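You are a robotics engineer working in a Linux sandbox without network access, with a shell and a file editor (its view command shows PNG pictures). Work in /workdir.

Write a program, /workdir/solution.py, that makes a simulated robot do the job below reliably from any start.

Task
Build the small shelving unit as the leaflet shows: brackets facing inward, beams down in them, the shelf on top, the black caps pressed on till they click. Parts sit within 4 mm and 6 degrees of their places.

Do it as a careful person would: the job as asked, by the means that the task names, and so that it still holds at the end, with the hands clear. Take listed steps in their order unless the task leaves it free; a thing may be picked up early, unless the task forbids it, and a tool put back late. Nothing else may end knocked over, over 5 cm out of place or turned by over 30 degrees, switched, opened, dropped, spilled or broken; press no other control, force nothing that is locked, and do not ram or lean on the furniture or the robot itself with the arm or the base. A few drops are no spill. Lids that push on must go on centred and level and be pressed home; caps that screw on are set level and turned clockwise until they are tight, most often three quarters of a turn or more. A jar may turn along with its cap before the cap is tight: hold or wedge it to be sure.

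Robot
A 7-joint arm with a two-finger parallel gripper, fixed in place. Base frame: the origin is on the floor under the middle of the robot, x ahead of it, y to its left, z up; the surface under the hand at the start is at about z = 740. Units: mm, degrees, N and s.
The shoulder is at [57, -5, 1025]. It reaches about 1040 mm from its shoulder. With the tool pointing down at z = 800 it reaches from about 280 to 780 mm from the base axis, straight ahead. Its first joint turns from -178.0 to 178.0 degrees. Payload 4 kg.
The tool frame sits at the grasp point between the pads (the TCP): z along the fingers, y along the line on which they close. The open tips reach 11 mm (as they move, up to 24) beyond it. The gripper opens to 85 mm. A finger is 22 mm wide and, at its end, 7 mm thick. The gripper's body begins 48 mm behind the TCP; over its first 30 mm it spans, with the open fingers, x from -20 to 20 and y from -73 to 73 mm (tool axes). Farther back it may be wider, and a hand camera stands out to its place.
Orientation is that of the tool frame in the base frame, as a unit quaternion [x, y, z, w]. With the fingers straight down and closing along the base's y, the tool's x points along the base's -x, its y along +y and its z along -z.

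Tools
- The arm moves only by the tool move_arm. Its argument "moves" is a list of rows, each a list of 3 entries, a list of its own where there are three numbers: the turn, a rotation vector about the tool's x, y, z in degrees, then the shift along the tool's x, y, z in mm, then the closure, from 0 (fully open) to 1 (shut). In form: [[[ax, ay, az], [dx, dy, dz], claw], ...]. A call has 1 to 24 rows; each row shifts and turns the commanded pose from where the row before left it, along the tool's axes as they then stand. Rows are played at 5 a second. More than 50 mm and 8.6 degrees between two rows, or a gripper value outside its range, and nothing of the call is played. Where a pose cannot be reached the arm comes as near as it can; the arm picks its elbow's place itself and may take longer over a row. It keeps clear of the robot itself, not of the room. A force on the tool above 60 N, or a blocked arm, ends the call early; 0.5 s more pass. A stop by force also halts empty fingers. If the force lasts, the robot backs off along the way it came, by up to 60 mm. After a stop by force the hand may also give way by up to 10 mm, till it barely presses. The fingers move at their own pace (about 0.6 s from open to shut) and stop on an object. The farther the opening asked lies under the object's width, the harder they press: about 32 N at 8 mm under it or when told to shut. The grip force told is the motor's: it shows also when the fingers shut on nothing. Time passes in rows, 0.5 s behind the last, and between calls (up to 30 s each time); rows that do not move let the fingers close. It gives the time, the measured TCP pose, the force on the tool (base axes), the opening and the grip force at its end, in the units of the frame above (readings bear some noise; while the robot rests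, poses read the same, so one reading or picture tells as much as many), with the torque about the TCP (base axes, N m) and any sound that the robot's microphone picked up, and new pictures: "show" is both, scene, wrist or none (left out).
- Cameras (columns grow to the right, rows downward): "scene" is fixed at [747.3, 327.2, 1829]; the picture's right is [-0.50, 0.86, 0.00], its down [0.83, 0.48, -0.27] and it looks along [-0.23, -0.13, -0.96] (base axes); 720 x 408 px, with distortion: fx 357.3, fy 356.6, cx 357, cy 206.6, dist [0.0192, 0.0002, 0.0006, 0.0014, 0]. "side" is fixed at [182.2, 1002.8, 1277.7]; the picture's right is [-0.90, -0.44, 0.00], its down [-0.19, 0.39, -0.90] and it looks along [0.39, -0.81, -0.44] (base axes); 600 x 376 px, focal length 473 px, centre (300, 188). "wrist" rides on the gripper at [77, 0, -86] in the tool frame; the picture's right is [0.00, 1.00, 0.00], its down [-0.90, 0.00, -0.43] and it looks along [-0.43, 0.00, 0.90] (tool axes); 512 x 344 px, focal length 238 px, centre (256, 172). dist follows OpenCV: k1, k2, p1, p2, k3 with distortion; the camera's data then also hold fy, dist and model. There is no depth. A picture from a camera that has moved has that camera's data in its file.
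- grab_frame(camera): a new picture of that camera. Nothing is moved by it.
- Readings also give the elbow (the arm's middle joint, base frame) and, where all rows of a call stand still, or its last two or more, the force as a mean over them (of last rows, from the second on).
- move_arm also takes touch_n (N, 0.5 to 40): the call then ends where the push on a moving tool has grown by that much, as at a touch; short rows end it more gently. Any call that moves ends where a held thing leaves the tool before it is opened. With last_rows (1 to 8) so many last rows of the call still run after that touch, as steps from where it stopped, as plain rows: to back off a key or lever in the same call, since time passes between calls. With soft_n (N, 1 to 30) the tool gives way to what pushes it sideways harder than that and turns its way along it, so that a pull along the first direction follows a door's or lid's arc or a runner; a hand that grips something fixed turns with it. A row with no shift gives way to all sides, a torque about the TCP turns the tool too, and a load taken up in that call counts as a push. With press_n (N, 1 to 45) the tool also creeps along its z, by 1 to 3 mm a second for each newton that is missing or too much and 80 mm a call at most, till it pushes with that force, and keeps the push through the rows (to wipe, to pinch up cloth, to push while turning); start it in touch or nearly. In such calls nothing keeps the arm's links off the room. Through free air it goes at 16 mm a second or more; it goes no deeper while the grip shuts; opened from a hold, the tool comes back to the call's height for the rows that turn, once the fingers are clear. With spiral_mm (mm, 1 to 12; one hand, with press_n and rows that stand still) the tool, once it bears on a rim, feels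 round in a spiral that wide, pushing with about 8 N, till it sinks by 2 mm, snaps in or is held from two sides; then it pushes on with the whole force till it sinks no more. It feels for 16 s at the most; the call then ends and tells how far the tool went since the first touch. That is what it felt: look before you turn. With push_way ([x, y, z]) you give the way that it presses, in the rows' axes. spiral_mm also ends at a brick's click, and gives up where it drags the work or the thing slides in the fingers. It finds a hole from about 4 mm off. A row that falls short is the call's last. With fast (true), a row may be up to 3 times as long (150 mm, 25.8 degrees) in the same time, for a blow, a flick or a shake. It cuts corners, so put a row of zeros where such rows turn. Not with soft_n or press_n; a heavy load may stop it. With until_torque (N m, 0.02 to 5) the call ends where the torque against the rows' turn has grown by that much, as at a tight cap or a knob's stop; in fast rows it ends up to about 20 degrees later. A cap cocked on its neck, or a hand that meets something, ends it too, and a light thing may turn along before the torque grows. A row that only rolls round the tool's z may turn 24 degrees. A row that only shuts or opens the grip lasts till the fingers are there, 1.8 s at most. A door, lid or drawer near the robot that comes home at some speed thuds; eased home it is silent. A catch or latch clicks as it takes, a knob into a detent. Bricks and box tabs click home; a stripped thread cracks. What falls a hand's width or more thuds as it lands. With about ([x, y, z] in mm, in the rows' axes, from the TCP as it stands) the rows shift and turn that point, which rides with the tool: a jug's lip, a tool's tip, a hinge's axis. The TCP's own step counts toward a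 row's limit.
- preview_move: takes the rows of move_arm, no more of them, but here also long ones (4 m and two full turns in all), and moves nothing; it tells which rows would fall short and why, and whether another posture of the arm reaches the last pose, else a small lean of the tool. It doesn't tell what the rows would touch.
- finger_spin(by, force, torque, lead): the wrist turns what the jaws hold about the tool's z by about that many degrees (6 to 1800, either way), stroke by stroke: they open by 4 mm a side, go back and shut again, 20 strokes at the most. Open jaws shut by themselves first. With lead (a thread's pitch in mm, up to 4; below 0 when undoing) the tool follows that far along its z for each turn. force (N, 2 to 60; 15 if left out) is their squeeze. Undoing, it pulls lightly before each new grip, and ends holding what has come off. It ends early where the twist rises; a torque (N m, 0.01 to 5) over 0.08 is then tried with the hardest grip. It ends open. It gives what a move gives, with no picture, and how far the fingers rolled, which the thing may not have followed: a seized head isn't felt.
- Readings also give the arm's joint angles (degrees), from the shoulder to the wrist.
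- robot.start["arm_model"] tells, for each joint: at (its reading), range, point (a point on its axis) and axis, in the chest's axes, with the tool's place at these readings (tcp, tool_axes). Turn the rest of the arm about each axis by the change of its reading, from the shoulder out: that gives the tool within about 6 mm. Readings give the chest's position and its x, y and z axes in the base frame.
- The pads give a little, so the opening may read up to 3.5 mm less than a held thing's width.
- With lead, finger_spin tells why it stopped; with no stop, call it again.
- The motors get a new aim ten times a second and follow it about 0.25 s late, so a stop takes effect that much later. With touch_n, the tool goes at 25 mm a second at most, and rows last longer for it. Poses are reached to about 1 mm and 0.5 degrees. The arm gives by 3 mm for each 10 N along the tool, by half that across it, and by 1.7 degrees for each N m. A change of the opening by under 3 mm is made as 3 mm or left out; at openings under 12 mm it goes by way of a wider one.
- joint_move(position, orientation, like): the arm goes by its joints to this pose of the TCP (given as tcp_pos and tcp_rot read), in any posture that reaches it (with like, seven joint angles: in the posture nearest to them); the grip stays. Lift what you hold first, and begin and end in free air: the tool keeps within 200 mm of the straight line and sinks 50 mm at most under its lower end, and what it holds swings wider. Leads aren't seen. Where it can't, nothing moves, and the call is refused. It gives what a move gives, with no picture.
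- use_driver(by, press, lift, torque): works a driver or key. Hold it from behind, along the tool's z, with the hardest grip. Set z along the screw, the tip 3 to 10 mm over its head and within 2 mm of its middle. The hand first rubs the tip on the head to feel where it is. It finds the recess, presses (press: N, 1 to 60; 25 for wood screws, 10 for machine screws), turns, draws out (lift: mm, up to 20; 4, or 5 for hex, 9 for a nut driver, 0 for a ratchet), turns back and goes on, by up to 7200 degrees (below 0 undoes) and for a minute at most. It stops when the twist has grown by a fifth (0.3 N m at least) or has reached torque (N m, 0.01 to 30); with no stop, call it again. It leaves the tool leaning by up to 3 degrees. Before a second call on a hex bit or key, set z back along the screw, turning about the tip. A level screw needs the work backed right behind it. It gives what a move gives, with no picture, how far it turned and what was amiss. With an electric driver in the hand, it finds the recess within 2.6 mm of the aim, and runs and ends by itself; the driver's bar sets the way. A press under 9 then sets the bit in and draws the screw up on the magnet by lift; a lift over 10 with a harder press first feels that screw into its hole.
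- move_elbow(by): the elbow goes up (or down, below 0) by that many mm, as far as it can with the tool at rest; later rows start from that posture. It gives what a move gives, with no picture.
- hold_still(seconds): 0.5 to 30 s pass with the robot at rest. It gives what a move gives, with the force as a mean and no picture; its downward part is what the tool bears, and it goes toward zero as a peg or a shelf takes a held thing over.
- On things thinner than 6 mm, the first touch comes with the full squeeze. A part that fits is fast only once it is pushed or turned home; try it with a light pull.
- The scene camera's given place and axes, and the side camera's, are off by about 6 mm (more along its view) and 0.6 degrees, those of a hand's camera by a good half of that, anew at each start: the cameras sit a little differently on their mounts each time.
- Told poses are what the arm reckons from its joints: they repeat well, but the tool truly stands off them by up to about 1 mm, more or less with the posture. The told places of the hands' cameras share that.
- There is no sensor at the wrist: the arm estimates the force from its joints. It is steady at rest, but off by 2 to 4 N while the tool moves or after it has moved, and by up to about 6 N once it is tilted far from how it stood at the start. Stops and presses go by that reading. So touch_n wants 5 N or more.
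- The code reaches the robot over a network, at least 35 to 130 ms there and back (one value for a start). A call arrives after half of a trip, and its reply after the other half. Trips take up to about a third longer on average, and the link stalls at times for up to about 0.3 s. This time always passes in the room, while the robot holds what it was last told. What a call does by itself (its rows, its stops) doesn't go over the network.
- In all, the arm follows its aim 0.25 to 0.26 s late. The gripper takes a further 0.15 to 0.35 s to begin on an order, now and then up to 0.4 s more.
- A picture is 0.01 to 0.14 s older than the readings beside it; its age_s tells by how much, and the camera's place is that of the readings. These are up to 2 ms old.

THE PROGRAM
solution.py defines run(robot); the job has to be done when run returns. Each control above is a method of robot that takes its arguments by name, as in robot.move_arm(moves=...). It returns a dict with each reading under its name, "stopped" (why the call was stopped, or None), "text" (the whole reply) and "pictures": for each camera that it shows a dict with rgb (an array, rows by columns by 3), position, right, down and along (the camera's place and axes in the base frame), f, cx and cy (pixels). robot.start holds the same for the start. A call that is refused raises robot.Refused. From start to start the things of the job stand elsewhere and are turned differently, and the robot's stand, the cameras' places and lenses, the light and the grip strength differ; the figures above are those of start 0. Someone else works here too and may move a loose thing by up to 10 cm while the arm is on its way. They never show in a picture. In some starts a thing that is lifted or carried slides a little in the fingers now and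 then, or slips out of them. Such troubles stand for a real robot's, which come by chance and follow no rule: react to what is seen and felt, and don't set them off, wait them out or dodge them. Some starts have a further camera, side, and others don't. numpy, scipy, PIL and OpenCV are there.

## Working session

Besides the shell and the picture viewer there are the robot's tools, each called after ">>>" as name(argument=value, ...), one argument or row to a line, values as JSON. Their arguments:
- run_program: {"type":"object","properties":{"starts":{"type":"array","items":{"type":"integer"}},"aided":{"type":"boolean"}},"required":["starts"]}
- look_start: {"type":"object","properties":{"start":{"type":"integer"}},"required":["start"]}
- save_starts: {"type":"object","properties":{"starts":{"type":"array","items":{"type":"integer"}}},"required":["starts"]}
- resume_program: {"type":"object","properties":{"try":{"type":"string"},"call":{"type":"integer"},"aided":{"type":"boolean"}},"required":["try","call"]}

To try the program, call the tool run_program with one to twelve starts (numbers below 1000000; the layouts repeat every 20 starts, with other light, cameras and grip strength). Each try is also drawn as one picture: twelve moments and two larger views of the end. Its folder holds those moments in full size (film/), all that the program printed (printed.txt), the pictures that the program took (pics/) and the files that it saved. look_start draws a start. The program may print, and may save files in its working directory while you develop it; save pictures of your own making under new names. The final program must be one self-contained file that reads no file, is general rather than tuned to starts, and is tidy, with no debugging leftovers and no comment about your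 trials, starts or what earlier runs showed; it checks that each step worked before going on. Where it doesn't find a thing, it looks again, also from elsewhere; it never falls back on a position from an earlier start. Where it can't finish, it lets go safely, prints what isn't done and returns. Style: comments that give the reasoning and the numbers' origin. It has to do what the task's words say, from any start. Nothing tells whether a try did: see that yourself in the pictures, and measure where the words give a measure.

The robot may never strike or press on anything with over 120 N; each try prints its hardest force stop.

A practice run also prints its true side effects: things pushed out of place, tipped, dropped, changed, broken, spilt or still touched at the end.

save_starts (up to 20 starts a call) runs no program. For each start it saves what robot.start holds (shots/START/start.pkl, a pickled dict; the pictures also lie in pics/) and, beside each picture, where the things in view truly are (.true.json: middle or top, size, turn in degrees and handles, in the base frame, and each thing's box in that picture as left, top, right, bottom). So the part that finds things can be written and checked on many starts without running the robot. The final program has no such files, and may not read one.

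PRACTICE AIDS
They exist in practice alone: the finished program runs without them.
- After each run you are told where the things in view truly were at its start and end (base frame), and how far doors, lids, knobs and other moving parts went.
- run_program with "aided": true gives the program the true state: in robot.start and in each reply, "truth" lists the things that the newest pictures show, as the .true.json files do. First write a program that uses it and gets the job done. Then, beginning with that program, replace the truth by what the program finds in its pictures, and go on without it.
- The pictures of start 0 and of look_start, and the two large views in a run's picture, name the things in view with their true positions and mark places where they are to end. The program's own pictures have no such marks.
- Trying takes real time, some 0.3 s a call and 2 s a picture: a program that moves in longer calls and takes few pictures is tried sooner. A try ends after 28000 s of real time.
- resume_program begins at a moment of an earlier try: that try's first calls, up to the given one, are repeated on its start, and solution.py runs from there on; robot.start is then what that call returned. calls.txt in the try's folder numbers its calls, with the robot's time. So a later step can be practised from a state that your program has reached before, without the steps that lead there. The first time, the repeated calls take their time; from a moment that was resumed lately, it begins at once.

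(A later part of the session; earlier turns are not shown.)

View /workdir/v/a.png

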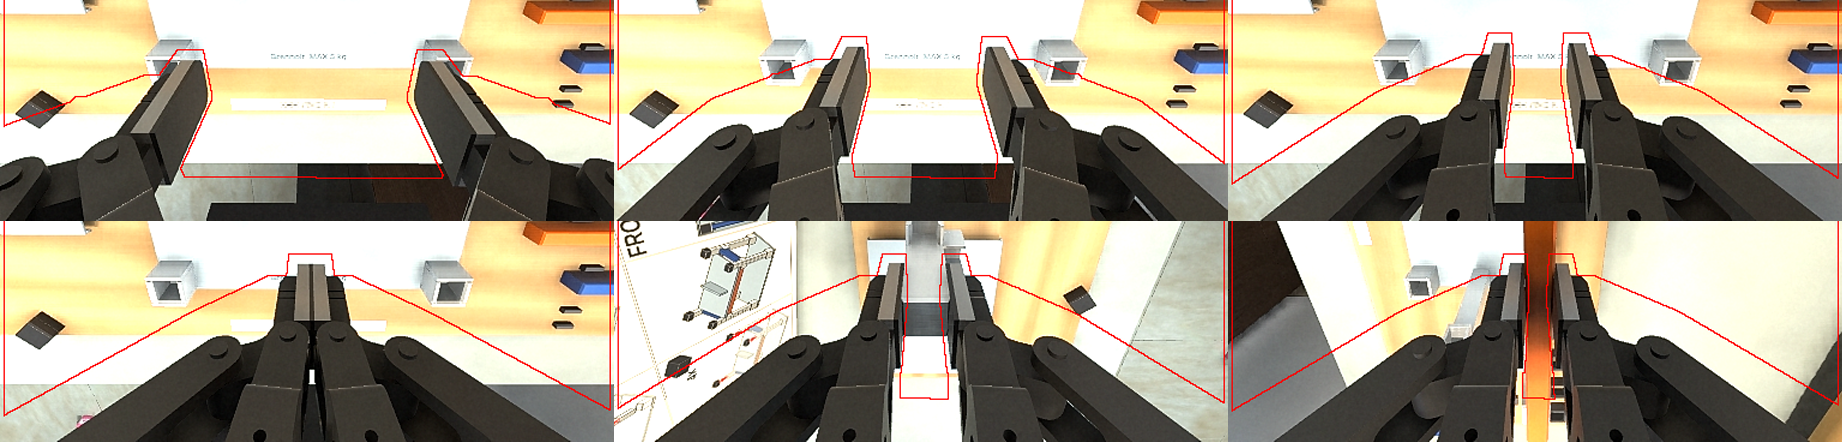

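```bash
cd /workdir; ls; ls src dev runs; cat src/10_geometry.py
```

```text
dev
pics
runs
shots
solution.py
src
start0
v
dev:
iktest.py
lib0.py
m1.py
m2.py
m3.py
meas.py
mont.py
rect.py
t1.py
x3.pkl
x4.pkl
x5.pkl

runs:
002_start12
003_start0
004_start1
005_start17
006_start17

src:
10_geometry.py
20_arm.py
30_sight.py
"""Builds the small shelving unit: posts, long beams, short beams, shelf, caps (the leaflet's order).

Every part is modelled as a few boxes.  Its pose is found by fitting the model's edges to pictures of
the wrist camera, which is first calibrated on the unit's base.  A planner picks a grip that is free of
collisions and within reach both where the part lies and where it belongs; if there is none, the part
is turned over in steps and set down in between.  Parts go in under force guard and are checked by eye
afterwards.  Whatever has moved, slid or fallen is looked for anew.

Units are mm, degrees and N.  A pose is a 4 x 4 matrix in the robot's base frame.
"""
import itertools
import math

import cv2
import numpy as np
from scipy import ndimage
from scipy.spatial.transform import Rotation

X, Y, Z = np.eye(3)


class Trouble(Exception):
    """A step did not work out; the caller looks again and tries anew."""


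# ---------------------------------------------------------------- poses

def pose(place=(0, 0, 0), axes=np.eye(3)):
    result = np.eye(4)
    result[:3, :3], result[:3, 3] = axes, place
    return result


def spin(vector):
    """Rotation matrix of a rotation vector in degrees."""
    return cv2.Rodrigues(np.radians(np.asarray(vector, float)))[0]


def spin_vector(axes):
    return Rotation.from_matrix(axes).as_rotvec(degrees=True)


def turned(vector, place=(0, 0, 0)):
    return pose(place, spin(vector))


def inverse(frame):
    return pose(-frame[:3, :3].T @ frame[:3, 3], frame[:3, :3].T)


def apply(frame, points):
    """Points given in a frame (or in each of a stack of frames), in the frame's parent."""
    points = np.asarray(points, float)
    shift = frame[..., :3, 3] if points.ndim == 1 else frame[..., None, :3, 3]
    return points @ np.swapaxes(frame[..., :3, :3], -1, -2) + shift


def shifted(frame, by):
    return pose(by) @ frame


def twist(step):
    """The small motion [shift, rotation vector] as a pose."""
    return turned(step[3:], step[:3])


def difference(start, end):
    """The motion from one pose to another as [shift, rotation vector], in the first one's axes."""
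    step = inverse(start) @ end
    return np.r_[step[:3, 3], spin_vector(step[:3, :3])]


def apart(first, second):
    """Distance and angle between two poses."""
    step = difference(first, second)
    return np.linalg.norm(step[:3]), np.linalg.norm(step[3:])


def unit(vectors):
    return vectors / np.maximum(np.linalg.norm(vectors, axis=-1, keepdims=True), 1e-9)


def lean(direction):
    """Angle between a unit vector and straight up."""
    return np.degrees(np.arccos(np.clip(direction[..., 2], -1, 1)))


def heading(direction):
    return math.degrees(math.atan2(direction[1], direction[0]))


def wrapped(angle):
    return (angle + 180) % 360 - 180


def tool_axes(yaw, tilt=0):
    """Fingers down with the camera's side toward yaw; a tilt above 0 leans the fingertips to that side."""
    return spin(yaw * Z) @ np.diag([1., -1, -1]) @ spin(tilt * Y)


# ---------------------------------------------------------------- the kit

def block(x, y, half_x, half_y, bottom, top):
    return [[x - half_x, y - half_y, bottom], [x + half_x, y + half_y, top]]


def tube(x, y, outer, inner, bottom, top):
    """The four walls of a square tube."""
    middle, half = (outer + inner) / 2, (outer - inner) / 2
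    return [wall for side in (-middle, middle) for wall in (block(x + side, y, half, outer, bottom, top),
                                                            block(x, y + side, outer, half, bottom, top))]


def corners(box):
    return np.array(list(itertools.product(*np.transpose(box))))


class Shape:
    """A union of boxes, with points every `spacing` mm along its convex edges."""

    def __init__(self, boxes, spacing):
        self.boxes = np.array(boxes, float)
        self.corners = np.concatenate([corners(box) for box in self.boxes])
        samples = []
        for box, (i, j, k) in itertools.product(self.boxes, [(0, 1, 2), (1, 2, 0), (2, 0, 1)]):
            count = int((box[1, i] - box[0, i]) / spacing)
            for side_j, side_k, n in itertools.product((0, 1), (0, 1), range(count)):
                point = np.zeros(3)
                point[[i, j, k]] = np.interp(n + .5, [0, count], box[:, i]), box[side_j, j], box[side_k, k]
                samples.append([point, np.eye(3)[i], np.eye(3)[j] * (2 * side_j - 1), np.eye(3)[k] * (2 * side_k - 1)])
        samples = np.array(samples)
        # Where boxes join there is no edge: around a true one, three of the four quarters are empty.
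        convex = np.ones(len(samples), bool)
        for a, b in ((.1, .1), (.1, -.1), (-.1, .1)):
            probes = (samples[:, 0] + a * samples[:, 2] + b * samples[:, 3])[:, None]
            convex &= ~((probes > self.boxes[:, 0]) & (probes < self.boxes[:, 1])).all(2).any(1)
        self.points, self.tangents, self.normals = samples[convex, 0], samples[convex, 1], samples[convex, 2:]


class Solids:
    """The boxes of several things, placed in the room."""

    def __init__(self, things):
        rows = [(thing.pose[:3, :3], apply(thing.pose, box.mean(0)), (box[1] - box[0]) / 2, thing)
                for thing in things for box in thing.shape.boxes]
        self.axes, self.middles, self.halves = (np.array([row[n] for row in rows]) for n in range(3))
        self.owners = [row[3] for row in rows]

    def _near(self, low, high):
        reach = np.einsum('nij,nj->ni', np.abs(self.axes), self.halves)
        return np.flatnonzero(((self.middles + reach > low) & (self.middles - reach < high)).all(1))

    def clearance(self, centres, radii, enough=30.):
        """Least gap between the boxes and a set of balls (or each of a stack of sets), up to `enough`."""
        gaps = np.full(centres.shape[:-1], enough)
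        flat = centres.reshape(-1, 3)
        spread = np.max(radii) + enough
        for n in self._near(flat.min(0) - spread, flat.max(0) + spread):
            outside = np.abs((centres - self.middles[n]) @ self.axes[n]) - self.halves[n]
            beyond = np.maximum(outside, 0)
            distance = np.sqrt(np.einsum('...i,...i', beyond, beyond))
            gaps = np.minimum(gaps, np.where(distance > 0, distance, -1.) - radii)
        return gaps.min(-1)

    def entry(self, n, origin, rays, shrink=0.):
        """Multiples of the rays at which they enter box n; infinite where they miss it."""
        start, local = (origin - self.middles[n]) @ self.axes[n], rays @ self.axes[n]
        local = np.where(np.abs(local) < 1e-9, 1e-9, local)
        half = np.sign(local) * (self.halves[n] - shrink)
        first, last = ((-half - start) / local).max(-1), ((half - start) / local).min(-1)
        return np.where((first < last) & (first > 0), first, np.inf)

    def hide(self, eye, points):
        """Which of the points lie behind a box.  The boxes shrink a little, so as not to hide their own edges."""
        hidden = np.zeros(len(points), bool)
        if len(points):
            for n in self._near(np.minimum(points.min(0), eye), np.maximum(points.max(0), eye)):
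                hidden |= self.entry(n, eye, points - eye, shrink=.4) < 1
        return hidden


class Thing:
    """Something in the room.  Its tint is the colour class by which it is told from its surroundings."""

    def __init__(self, name, shape, at, tint=None):
        self.name, self.shape, self.pose, self.tint = name, shape, at, tint

    def at(self, other_pose):
        return Thing(self.name, self.shape, other_pose, self.tint)


# The kit's dimensions, as measured in close-ups.  The base and the board have their origin in the middle
# of the face where they meet, x pointing away from the robot and y to its left.
TABLE_HEIGHT = 740.
BOARD_THICKNESS, PLATE_THICKNESS, SOCKET_TOP = 9., 8., 34.
SOCKET_X, SOCKET_Y = 62., 110.
POST_LENGTH, POST_WIDTH = 160., 18.
BRACKET_FLOOR = 104.  # over the post's foot
BEAM_WIDTH, BEAM_HEIGHT = 12., 22.
CAP_WIDTH, CAP_HEIGHT = 25., 16.
CORNERS = [(1, 1), (-1, 1), (1, -1), (-1, -1)]
HOLDERS = [(95., -190. - 56 * n) for n in range(4)]

BASE = Shape([block(0, 0, 77.6, 125.5, 0, PLATE_THICKNESS)]
             + [wall for x, y in CORNERS
                for wall in tube(x * SOCKET_X, y * SOCKET_Y, 13.3, 10.6, PLATE_THICKNESS, SOCKET_TOP)], 3)
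BOARD = Shape([block(0, 0, 139.7, 399.7, -BOARD_THICKNESS, 0)], 8)
# What is fixed on the board, all of it black: post holders, rails for the shelf, clips for the beams.
FIXTURES = Shape([wall for x, y in HOLDERS for wall in tube(x, y, 13.6, 9.6, 0, 14)]
                 + [block(50, 270 + side * 60, 55, 6, 0, 14) for side in (-1, 1)]
                 + [block(x + side * 9.4, -275 + end * reach, 2.1, 7, 0, 6)
                    for x, reach in ((25, 60.3), (-21.6, 60.3), (-68, 31.5), (-114.4, 31.5))
                    for side in (-1, 1) for end in (-1, 1)], 4)
# The table ends 85 mm before the board and 180 mm to its left.
TABLE = Shape([block(170, -35, 395, 615, -40, -BOARD_THICKNESS)], 200)
# Room that the hand stays out of: the wall to the right, and the leaflet, which stands behind the
# board's left half and leans back by a little over half its height.
KEEP_OUT = Shape([block(0, -740, 900, 100, -100, 900)]
                 + [block(457 + .55 * z, 290, 300, 280, z - 10, z + 20) for z in range(0, 270, 30)], 200)

# A post has its origin in its middle, z up, and its brackets (a floor and two cheeks) toward x and y.
_BRACKET = [[[9, -9, 20], [20, 9, 24]], [[9, 7.2, 24], [20, 9, 40]], [[9, -9, 24], [20, -7.2, 40]]]
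POST = Shape([block(0, 0, 9, 9, -79.5, 79.5)] + _BRACKET + [np.array(box)[:, [1, 0, 2]] for box in _BRACKET], 2.5)
# Beams lie along their x and stand on a narrow face.
LONG_BEAM = Shape([block(0, 0, 100.5, 6, -11, 11)], 2.5)
SHORT_BEAM = Shape([block(0, 0, 52.5, 6, -11, 11)], 2)
# The shelf's origin is in the middle of its plate's underside; it has a fin on top and two lips below.
SHELF = Shape([block(0, 0, 71, 100, 0, 3), block(0, 0, 49.5, 3, 3, 31)]
              + [block(side * 70, 0, 1, 100, -5, 0) for side in (-1, 1)], 4)
# A cap is open toward its -z.
CAP = Shape([block(0, 0, 12.5, 12.5, -8, 8)], 1.5)
```

```bash
cd /workdir; cat src/20_arm.py
```

```text
# ---------------------------------------------------------------- the hand's shape

FULL_OPENING = 85.
CAMERA_PLACE = np.array([77., 0, -86])


def tip_reach(width):
    """How far the fingertips stand beyond the TCP: they swing on 57 mm links, from 11 mm (open) to 24."""
    return 24 - 53 * (1 - math.sqrt(1 - ((width / 2 - 5) / 57) ** 2))


def hand_balls(width):
    """Balls that fill the hand at this opening, in the tool frame: (centres, radii)."""
    tip, inner = tip_reach(width), width / 2
    finger = [(x, inner + 3.5, tip - back, 3.5) for x in (-7.5, -2.5, 2.5, 7.5) for back in (3.5, 9, 16, 24, 33)]
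    finger += [(x, inner + y, tip - .3, .3) for x in (-10.7, 10.7) for y in (.3, 6.7)]
    finger += [(0, inner + 8, tip - back, 6) for back in (22, 32)]
    finger += [(x, inner + y, tip - 49, 12) for x in (-7, 7) for y in (13, 23)]
    finger += [(x, (inner + 84) / 2, (tip - 127) / 2, 13) for x in (-4, 4)]
    finger += [(0, 22, -72, 23), (0, 47, -74, 21)]
    body = [(0, 0, -72, 24), (0, 0, -100, 40), (0, 0, -130, 42)] + [(0, 0, z, 50) for z in range(-170, -340, -40)]
    cameras = [(82, 0, -97, 30), (50, 0, -115, 22), (55, -20, -175, 32), (55, 20, -175, 32)]
    balls = np.array(finger + [(x, -y, z, r) for x, y, z, r in finger] + body + cameras, float)
    return balls[:, :3], balls[:, 3]


def hand_hulls(width):
    """Point sets in the tool frame whose outlines cover the hand in the wrist camera's picture."""
    tip, inner = tip_reach(width), width / 2
    pad = corners([[-11, inner, tip - 38], [11, inner + 7.5, tip]])
    rib = corners([[-8, inner + 4, tip - 40], [8, inner + 15, tip - 12]])
    knuckle = corners([[-20, inner + 1, tip - 56], [20, inner + 18, tip - 36]])
    joint = corners([[-15, inner + 12, tip - 58], [15, inner + 34, tip - 41]])
    finger = [pad, rib, np.r_[rib[:2] * [-1, 1, 1], rib[6:], joint],
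              np.r_[knuckle, corners([[-20, 6, -80], [20, 20, -70]])],
              np.r_[joint, corners([[-15, 40, -85], [15, 70, -58]])]]
    return finger + [hull * [1, -1, 1] for hull in finger] + [corners([[-20, -40, -80], [20, 40, -47]])]


# ---------------------------------------------------------------- the arm

class Kinematics:
    """The arm as a ball shoulder, an elbow and a ball wrist.  That is true to about 2 degrees a joint,
    which is enough to tell beforehand whether a pose or a path is within reach."""

    AXES = (Z, Y, -Z, Y, -Z, Y, -Z)
    # The elbow stays clear of stretched, where forces read badly; the upper arm hardly leans back, as
    # the scene camera's pole stands behind the robot.
    OWN_LIMITS = {1: (-30, 126), 3: (8, 145)}

    def __init__(self, start):
        model = start['arm_model']
        points = np.array(model['point']) + start['chest position']
        tcp = np.array(model['tcp']) + start['chest position']
        self.shoulder = np.r_[points[0, :2], points[1, 2]]
        self.upper, self.fore, self.hand = np.linalg.norm(np.diff([*points[1::2], tcp], axis=0), axis=1)
        self.limits = np.array([self.OWN_LIMITS.get(n, limits) for n, limits in enumerate(model['range'])], float)

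    def forward(self, joints):
        """The tool's pose and the Jacobian (mm and radians) at these joint angles."""
        axes, place, lines = np.eye(3), self.shoulder, []
        for axis, angle, link in zip(self.AXES, joints, (0, self.upper, 0, self.fore, 0, self.hand, 0)):
            lines.append((place, axes @ axis))
            axes = axes @ spin(axis * angle)
            place = place + axes[:, 2] * link
        points, directions = np.swapaxes(lines, 0, 1)
        return pose(place, axes * [-1, -1, 1]), np.c_[np.cross(directions, place - points), directions].T

    def wrist(self, tools):
        return tools[..., :3, 3] - self.hand * tools[..., :3, 2] - self.shoulder

    def postures(self, tools, swivel):
        """Joint angles for a stack of tool poses, with the elbow swung by `swivel` from its highest place."""
        wrist = self.wrist(tools)
        span = np.linalg.norm(wrist, axis=1, keepdims=True)
        along = wrist / span
        side = unit(np.cross(Z, along))
        out = math.cos(math.radians(swivel)) * np.cross(along, side) + math.sin(math.radians(swivel)) * side
        cosine = np.clip((span ** 2 + self.upper ** 2 - self.fore ** 2) / (2 * span * self.upper), -1, 1)
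        upper = cosine * along + np.sqrt(1 - cosine ** 2) * out
        fore = unit(wrist - self.upper * upper)
        hinge = np.cross(out, along)
        shoulder_axis = unit(np.cross(Z, upper))
        shoulder_axis *= np.sign((shoulder_axis * side).sum(1, keepdims=True))
        wrist_axis = unit(np.cross(fore, tools[:, :3, 2]))

        def angle(first, second, about):
            return np.degrees(np.arctan2((np.cross(first, second) * about).sum(-1), (first * second).sum(-1)))

        return np.stack([angle(Y, shoulder_axis, Z), angle(Z, upper, shoulder_axis),
                         angle(shoulder_axis, hinge, -upper), angle(upper, fore, hinge),
                         angle(hinge, wrist_axis, -fore), angle(fore, tools[:, :3, 2], wrist_axis),
                         angle(wrist_axis, -tools[:, :3, 1], -tools[:, :3, 2])], axis=1)

    def margin(self, joints):
        """Degrees left to the nearest limit.  The wrist must not straighten either: it would flip there."""
        left = np.minimum(joints - self.limits[:, 0], self.limits[:, 1] - joints).min(-1)
        return np.minimum(left, joints[..., 5] - 8)

    def ease(self, tools):
        """The margin at each of these poses with the elbow at its best, less a little for swinging it."""
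        return np.max([self.margin(self.postures(tools, swivel)) - abs(swivel) / 12
                       for swivel in (0, -20, 20, -40, 40)], axis=0)

    def track(self, joints, path):
        """Follows a path with the least joint motion, as the robot does: (last joint angles, least margin)."""
        joints, least = np.array(joints, float), np.inf
        for target in path:
            for _ in range(2):
                now, jacobian = self.forward(joints)
                error = np.r_[target[:3, 3] - now[:3, 3], np.radians(spin_vector(target[:3, :3] @ now[:3, :3].T))]
                joints += np.degrees(jacobian.T @ np.linalg.solve(jacobian @ jacobian.T + 1e-4 * np.eye(6), error))
            least = min(least, self.margin(joints))
            if least < 0:
                break
        return joints, least

    def within_reach(self, tool, nearest=275., farthest=712.):
        """The pose moved level toward or away from the shoulder, till the wrist is that far from it."""
        wrist = self.wrist(tool)
        span = np.clip(np.linalg.norm(wrist), nearest, farthest)
        level = math.sqrt(max(span ** 2 - wrist[2] ** 2, 1))
        return shifted(tool, np.r_[unit(wrist[:2]) * level - wrist[:2], 0])


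def line(start, end, step=45., turn=8.):
    """Poses on the straight way from start (left out) to end, at most `step` mm and `turn` degrees apart."""
    motion = difference(start, end)
    count = max(1, math.ceil(np.linalg.norm(motion[:3]) / step), math.ceil(np.linalg.norm(motion[3:]) / turn))
    return [start @ twist(motion * n / count) for n in range(1, count + 1)]


class Arm:
    """The robot's controls in terms of poses.  Rows are relative to the commanded pose, so that is kept as `aim`."""

    def __init__(self, robot):
        self.robot, self.reading = robot, robot.start
        self.aim = self.pose
        self.closure = float(np.clip(1 - self.width / FULL_OPENING, 0, 1))

    @property
    def pose(self):
        return pose(self.reading['tcp_pos'], Rotation.from_quat(self.reading['tcp_rot']).as_matrix())

    @property
    def joints(self):
        return np.array(self.reading['joint angles'])

    @property
    def width(self):
        return self.reading['gripper_width']

    @property
    def force(self):
        return np.array(self.reading['wrist_force'])

    def _play(self, steps, **options):
        rows = [[step[3:].tolist(), step[:3].tolist(), self.closure] for step in steps]
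        self.reading = self.robot.move_arm(moves=rows, **options)
        if self.reading['stopped']:
            self.aim = self.pose
        return self.reading['stopped']

    def follow(self, path, touch=None, pressing=False):
        """Moves through the poses and tells whether a touch of that many N ended the move.
        Any other stop is trouble, and so is falling short, unless the tool is meant to press on something."""
        path = [step for start, end in zip([self.aim] + path, path) for step in line(start, end, 49, 8.4)]
        for first in range(0, len(path), 24):
            part = path[first:first + 24]
            steps = [difference(start, end) for start, end in zip([self.aim] + part, part)]
            self.aim = part[-1]
            stopped = self._play(steps, **({'touch_n': touch} if touch else {}))
            if stopped and touch and 'as much as was asked' in stopped:
                return True
            if stopped:
                raise Trouble(stopped.split(';')[0])
            distance, angle = apart(self.aim, self.pose)
            if not (pressing or touch) and (distance > 6 or angle > 3):
                self.aim = self.pose
                raise Trouble('the arm fell short')
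        return False

    def move(self, goal, step=45., **options):
        return self.follow(line(self.aim, goal, step), **options)

    def swing(self, goal, joints):
        """Goes to a pose by the joints, which sets the posture and makes the commanded pose known exactly."""
        try:
            self.reading = self.robot.joint_move(position=goal[:3, 3].tolist(), like=joints.tolist(),
                                                 orientation=Rotation.from_matrix(goal[:3, :3]).as_quat().tolist())
        except self.robot.Refused as refusal:
            raise Trouble(f'joint move refused: {refusal}') from None
        self.aim = goal
        if self.reading['stopped'] or apart(goal, self.pose)[0] > 6:
            self.aim = self.pose
            raise Trouble('joint move stopped')

    def set_opening(self, width):
        """Lets the fingers go to this opening during the next move."""
        self.closure = float(np.clip(1 - width / FULL_OPENING, 0, 1))

    def fingers(self, width):
        """Drives the fingers to this opening (0 is the hardest grip) and waits for them."""
        self.set_opening(width)
        self._play([np.zeros(6)] * 3)
```

```bash
cd /workdir; cat src/30_sight.py; cat dev/t1.py; cat dev/mont.py
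```

```text
# ---------------------------------------------------------------- pictures

def camera_pose(picture):
    axes = np.array([picture['right'], picture['down'], picture['along']]).T
    return pose(picture['position'], Rotation.from_matrix(axes).as_matrix())


def sample(image, places):
    """The image's values at an array of (column, row) places with two leading dimensions."""
    places = np.ascontiguousarray(places, np.float32)
    return cv2.remap(image, places, None, cv2.INTER_LINEAR, borderMode=cv2.BORDER_REPLICATE)


def ramp(values, low, high):
    return np.clip((values - low) / (high - low), 0, 1).astype(np.float32)


class Camera:
    """The wrist camera.  Its told mount is off by some mm; `error` holds that, once it is calibrated."""

    def __init__(self, picture, tool):
        self.told_mount = inverse(tool) @ camera_pose(picture)
        self.error = np.eye(4)
        self.focal = picture['f']
        self.centre = np.array([picture['cx'], picture['cy']]) - .5
        self.size = np.array(picture['rgb'].shape[1::-1])
        columns, rows = np.meshgrid(*(np.arange(n) for n in self.size))
        self.rays = self.ray(np.stack([columns, rows], -1))

    @property
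    def mount(self):
        return self.told_mount @ self.error

    def ray(self, pixels):
        flat = (np.asarray(pixels) - self.centre) / self.focal
        return np.concatenate([flat, np.ones_like(flat[..., :1])], -1)

    def project(self, points):
        """Pixels of points in the camera's frame; those behind the camera land far outside the picture."""
        return points[..., :2] / np.maximum(points[..., 2:], 1) * self.focal + self.centre

    def open_sight(self, width):
        """Mask of the pixels that the hand leaves free at this opening."""
        covered = np.ones(self.size[::-1], np.uint8)
        covered[1:-1, 1:-1] = 0
        for hull in hand_hulls(width):
            pixels = self.project(apply(inverse(self.mount), hull))
            cv2.fillConvexPoly(covered, cv2.convexHull(np.round(pixels).astype(np.int32)), 1)
        return cv2.dilate(covered, np.ones((5, 5), np.uint8)) == 0

    def free(self, sight, pixels):
        pixels = np.clip(np.round(pixels), 0, self.size - 1).astype(int)
        return sight[pixels[..., 1], pixels[..., 0]]


class View:
    """A picture of the wrist camera."""

    def __init__(self, camera, picture, width):
        self.camera, self.width, self.rgb = camera, width, picture['rgb']
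        # The camera's axes are told with one more digit than the tool's, so the tool's pose is taken from them.
        self.tool = camera_pose(picture) @ inverse(camera.told_mount)
        self.smooth = cv2.GaussianBlur(self.rgb.astype(np.float32), (0, 0), .7)
        self.slopes = [cv2.Sobel(self.smooth, cv2.CV_32F, dx, 1 - dx, scale=1 / 8) for dx in (1, 0)]
        # Most of a picture is plain, so its median slope is the grain; an edge has to stand out from that.
        self.faint = 2 + 3 * np.median(np.linalg.norm(self.slopes[0], axis=2))
        self.sight = camera.open_sight(width)
        self.tints = {}

    @property
    def eye(self):
        return self.tool @ self.camera.mount


def find_board(pictures, middle=(500, 50), span=800, cell=5):
    """The board's rough pose and how well it matched: it is the warm-coloured oblong around the cold base."""
    grid = np.arange(-span, span + 1., cell)
    points = np.stack(np.broadcast_arrays(grid[:, None] + middle[0], grid + middle[1], TABLE_HEIGHT + 9), -1)
    total, count = np.zeros(points.shape[:2]), np.zeros(points.shape[:2])
    for picture in pictures:
        local = apply(inverse(camera_pose(picture)), points.reshape(-1, 3)).reshape(points.shape)
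        flat = local[..., :2] / np.maximum(local[..., 2:], 1)
        radial = 1 + picture.get('dist', [0])[0] * (flat ** 2).sum(-1, keepdims=True)
        pixels = flat * radial * picture['f'] + [picture['cx'] - .5, picture['cy'] - .5]
        colour = np.log(sample(picture['rgb'], pixels) + 20.)
        seen = ((pixels > 0) & (pixels < picture['rgb'].shape[1::-1])).all(-1) & (np.abs(flat) < 1.5).all(-1)
        if seen.any():
            warmth = colour[..., 0] - colour[..., 2]
            total += seen * np.clip(warmth - np.percentile(warmth[seen], 30), 0, .5)
            count += seen
    warmth = (total / np.maximum(count, 1)).astype(np.float32)
    half = 470 // cell
    offsets = np.stack(np.meshgrid(*[np.arange(-half, half + 1.) * cell] * 2, indexing='ij'), -1)
    best = (-1, None)
    for yaw in np.arange(-45, 45.1, 1.5):
        x, y = np.moveaxis(offsets @ spin(yaw * Z)[:2, :2], -1, 0)
        wood = (abs(x) < 140) & (abs(y) < 400) & ~((abs(x) < 78) & (abs(y) < 126))
        cold = (abs(x) < 180) & (abs(y) < 440) & ~wood
        wood &= ~((x > -25) & (x < 125) & (y > 165) & (y < 375))  # the shelf's rack may be full or empty
        pattern = (wood / wood.sum() - cold / cold.sum()).astype(np.float32)
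        _, match, _, (j, i) = cv2.minMaxLoc(cv2.filter2D(warmth, -1, pattern, borderType=cv2.BORDER_CONSTANT))
        best = max(best, (match, turned(yaw * Z, points[i, j])), key=lambda entry: entry[0])
    return best[1], best[0]


# ---------------------------------------------------------------- fitting edges

class Edges:
    """The edges of a thing that a view should show, each with the likeliest edge found near it in the picture."""

    def __init__(self, view, thing, reach, others=None):
        shape, eye, camera = thing.shape, view.eye, view.camera
        to_camera = inverse(eye) @ thing.pose
        facing = np.einsum('nkj,nj->nk', shape.normals, inverse(to_camera)[:3, 3] - shape.points) > 0
        local = apply(to_camera, shape.points)
        pixels = camera.project(local)
        shown = np.flatnonzero(facing.any(1) & (local[:, 2] > 30) & camera.free(view.sight, pixels))
        for solids in (Solids([thing]) if len(shape.boxes) > 1 else None, others):
            if solids:
                shown = shown[~solids.hide(eye[:3, 3], apply(thing.pose, shape.points[shown]))]
        self.count = len(shown)
        self.points, self.local, pixels = shape.points[shown], local[shown], pixels[shown]
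        self.outline = ~facing[shown].all(1)
        along = camera.project(self.local + shape.tangents[shown] @ to_camera[:3, :3].T) - pixels
        outward = camera.project(self.local + shape.normals[shown].sum(1) @ to_camera[:3, :3].T) - pixels
        across = unit(along)[:, ::-1] * [1, -1]
        across *= np.where((across * outward).sum(1, keepdims=True) < 0, -1, 1)
        # How far each edge moves across itself in the picture, in pixels, for a mm in the camera's frame.
        self.pull = np.c_[across, -(across * self.local[:, :2]).sum(1) / self.local[:, 2]] \
            * camera.focal / self.local[:, 2:]
        own_pull = self.pull @ to_camera[:3, :3]
        self.jacobian = np.c_[own_pull, np.radians(np.cross(self.points, own_pull))]
        # Edges seen nearly end-on crowd their points together; inner edges are often too faint to see.
        self.worth = np.minimum(1, np.linalg.norm(along, axis=1) * self.local[:, 2] / camera.focal) \
            * np.where(self.outline, 1, .4)
        self.offset, self.strength = self._search(view, thing.tint, pixels, across, reach)

    def _search(self, view, tint, pixels, across, reach):
        if not self.count:
            return np.zeros(0), np.zeros(0)
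        steps = np.arange(-math.ceil(reach) - 1., math.ceil(reach) + 2)
        places = pixels[:, None] + across[:, None] * steps[:, None]
        right, down = (sample(slope, places) for slope in view.slopes)
        a, b = across[:, None, :1], across[:, None, 1:]
        slope = np.linalg.norm(right * a + down * b, axis=2)
        clean = np.maximum(slope - .7 * np.linalg.norm(right * b - down * a, axis=2), 0)
        strength = clean ** 2 / (clean ** 2 + view.faint ** 2)
        if tint in view.tints:  # on the outline, the thing's colour has to end
            inside, outside = (sample(view.tints[tint], places + side * across[:, None]) for side in (-2.5, 2.5))
            strength *= np.where(self.outline[:, None], ramp(inside - outside, -.05, .5), inside * outside)
        peak = (slope[:, 1:-1] > slope[:, :-2]) & (slope[:, 1:-1] >= slope[:, 2:])
        strength = strength[:, 1:-1] * peak * view.camera.free(view.sight, places[:, 1:-1])
        best = np.argmax(strength * slope[:, 1:-1] ** .5 * np.exp(-(steps[1:-1] / reach) ** 2), axis=1)
        rows = np.arange(self.count)
        before, at, after = (slope[rows, best + n] for n in range(3))
        between = np.clip((before - after) / np.minimum(2 * (before - 2 * at + after), -1e-6), -.5, .5)
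        return steps[best + 1] + between, strength[rows, best]

    def weights(self, residuals, reach):
        """Weights for least squares.  Neighbouring points err alike, so each counts as if it erred by 1.5 px."""
        return self.worth * self.strength / (1 + (residuals / max(.7, reach / 3)) ** 2) ** 2 / 1.5 ** 2

    def support(self):
        """(Worth of the edge points that the picture bears out, worth of all)."""
        return (self.worth * self.strength * np.exp(-.5 * (self.offset / 1.2) ** 2)).sum(), self.worth.sum()


def trust(sigmas, frame=np.eye(4)):
    """Information matrix of a prior whose sigmas (mm, degrees) hold in `frame`, given in the thing's own frame."""
    axes, place = frame[:3, :3].T, frame[:3, 3]
    carry = np.block([[axes, np.radians(axes @ np.cross(np.eye(3), place).T)], [np.zeros((3, 3)), axes]])
    return carry.T @ np.diag(1 / np.square(sigmas)) @ carry


LOOSE = trust([20, 20, 20, 30, 30, 30])
FINE, WIDE = (4, 2.5, 2), (9, 6, 4, 2.5, 2)  # reaches of the edge search in pixels, round by round


def support(thing, views, others=None):
    """The share of a thing's edges that the views bear out; 0 if they show hardly any."""
    found, total = np.sum([Edges(view, thing, 2, others).support() for view in views], axis=0)
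    return found / max(total, 15)


def fit(thing, views, others=None, prior=LOOSE, reaches=WIDE):
    """The thing moved so that its edges lie on those in the views, and their support there."""
    fitted = thing
    for reach in reaches:
        found = [Edges(view, fitted, reach, others) for view in views]
        gone, step = difference(thing.pose, fitted.pose), np.zeros(6)
        for _ in range(4):
            matrix, vector = prior.copy(), -prior @ gone
            for edges in found:
                weighted = edges.jacobian.T * edges.weights(edges.offset - edges.jacobian @ step, reach)
                matrix += weighted @ edges.jacobian
                vector += weighted @ edges.offset
            step = np.linalg.solve(matrix, vector)
        fitted = fitted.at(fitted.pose @ twist(step))
    return fitted, support(fitted, views, others)


def calibrate(base, views, others):
    """Fits the base's pose and the error of the camera's mount together, from views of the base all round."""
    camera = views[0].camera
    level = turned(heading(base.pose[:3, 0]) * Z, np.r_[base.pose[:2, 3], TABLE_HEIGHT + BOARD_THICKNESS])
    # The base lies level on a table of about the told height; the mount is true to some 4 mm and 0.4 degrees.
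    prior = np.diag(1 / np.square([30, 30, .5, .03, .03, 10, 4, 4, 4, .4, .4, .4]))
    for reach in (9, 7, 5, 4, 3, 2, 2):
        found = [Edges(view, base, reach, others) for view in views]
        gone, step = np.r_[difference(level, base.pose), difference(np.eye(4), camera.error)], np.zeros(12)
        for _ in range(4):
            matrix, vector = prior.copy(), -prior @ gone
            for edges in found:
                jacobian = np.c_[edges.jacobian, -edges.pull, -np.radians(np.cross(edges.local, edges.pull))]
                weighted = jacobian.T * edges.weights(edges.offset - jacobian @ step, reach)
                matrix += weighted @ jacobian
                vector += weighted @ edges.offset
            step = np.linalg.solve(matrix, vector)
        base, camera.error = base.at(base.pose @ twist(step[:6])), camera.error @ twist(step[6:])
    for view in views:
        view.sight = camera.open_sight(view.width)
    return base, support(base, views, others)


import sys,pickle,json,time; exec(''.join(open('../src/'+f).read() for f in ('10_geometry.py','20_arm.py','30_sight.py')))
from mont import mont
for i in range(40):
    s=pickle.load(open(f'../shots/{i}/start.pkl','rb')); t=json.load(open(f'../shots/{i}/pics/000_scene.true.json'))['things']; c=[x for x in t if x['name']=='shelving post'][0]['centre']; B=np.array([c[0]-101,c[1]+195])
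    T,m=find_board([s['pictures']['scene']]); print(i,(T[:2,3]-B).round(),round(heading(T[:3,0]),1),round(m,2),end=' | ')
k=Kinematics(s); q=np.array([20,30,-25,80,30,60,-70.]); T,_=k.forward(q); print()
for sw in(-20,0,20): qq=k.postures(T[None],sw)[0]; print(qq.round(),np.round(apart(k.forward(qq)[0],T),3))
print(k.forward(s['joint angles'])[0].round(2),s['tcp_pos'])
S=pickle.load(open('../runs/005_start17/shots.pkl','rb')); s=pickle.load(open('../shots/17/start.pkl','rb'))
cam=Camera(s['pictures']['wrist'],pose(s['tcp_pos'],Rotation.from_quat(s['tcp_rot']).as_matrix()))
V=[View(cam,x['pictures']['wrist'],x['last']['gripper_width']) for x in S]
t=time.time(); b,sc=calibrate(Thing('base',BASE,pose([565,62,749])),[V[0],V[8],V[9],V[10]],None); print(time.time()-t,b.pose[:3,3],sc,difference(np.eye(4),cam.error).round(2))
ims=[]
for n in (0,2,4,7,8,13):
    im=V[n].rgb[...,::-1].copy(); m=cam.open_sight(V[n].width); im=np.clip(im*1.5,0,255).astype('u1'); im[m&~cv2.erode(m.astype('u1'),np.ones((3,3))).astype(bool)]=(0,0,255); ims.append(im[160:])
mont(ims,3,'../v/a.png',1.2)
import sys,cv2,numpy as np
def mont(ims,cols,out,scale=1):
    ims=[cv2.resize(i,None,fx=scale,fy=scale,interpolation=cv2.INTER_CUBIC if scale>1 else cv2.INTER_AREA) if scale!=1 else i for i in ims]
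    h=max(i.shape[0] for i in ims); w=max(i.shape[1] for i in ims)
    ims=[cv2.copyMakeBorder(i,0,h-i.shape[0],0,w-i.shape[1],cv2.BORDER_CONSTANT) for i in ims]
    while len(ims)%cols: ims.append(ims[0]*0)
    cv2.imwrite(out,np.vstack([np.hstack(ims[k:k+cols]) for k in range(0,len(ims),cols)]))
if __name__=='__main__':
    ims=[]
    for f in sys.argv[4:]:
        im=cv2.imread(f); cv2.putText(im,f.split('/')[-1][:-4],(3,12),0,.4,(0,255,255),1); ims.append(im)
    mont(ims,int(sys.argv[2]),sys.argv[1],float(sys.argv[3]))
```

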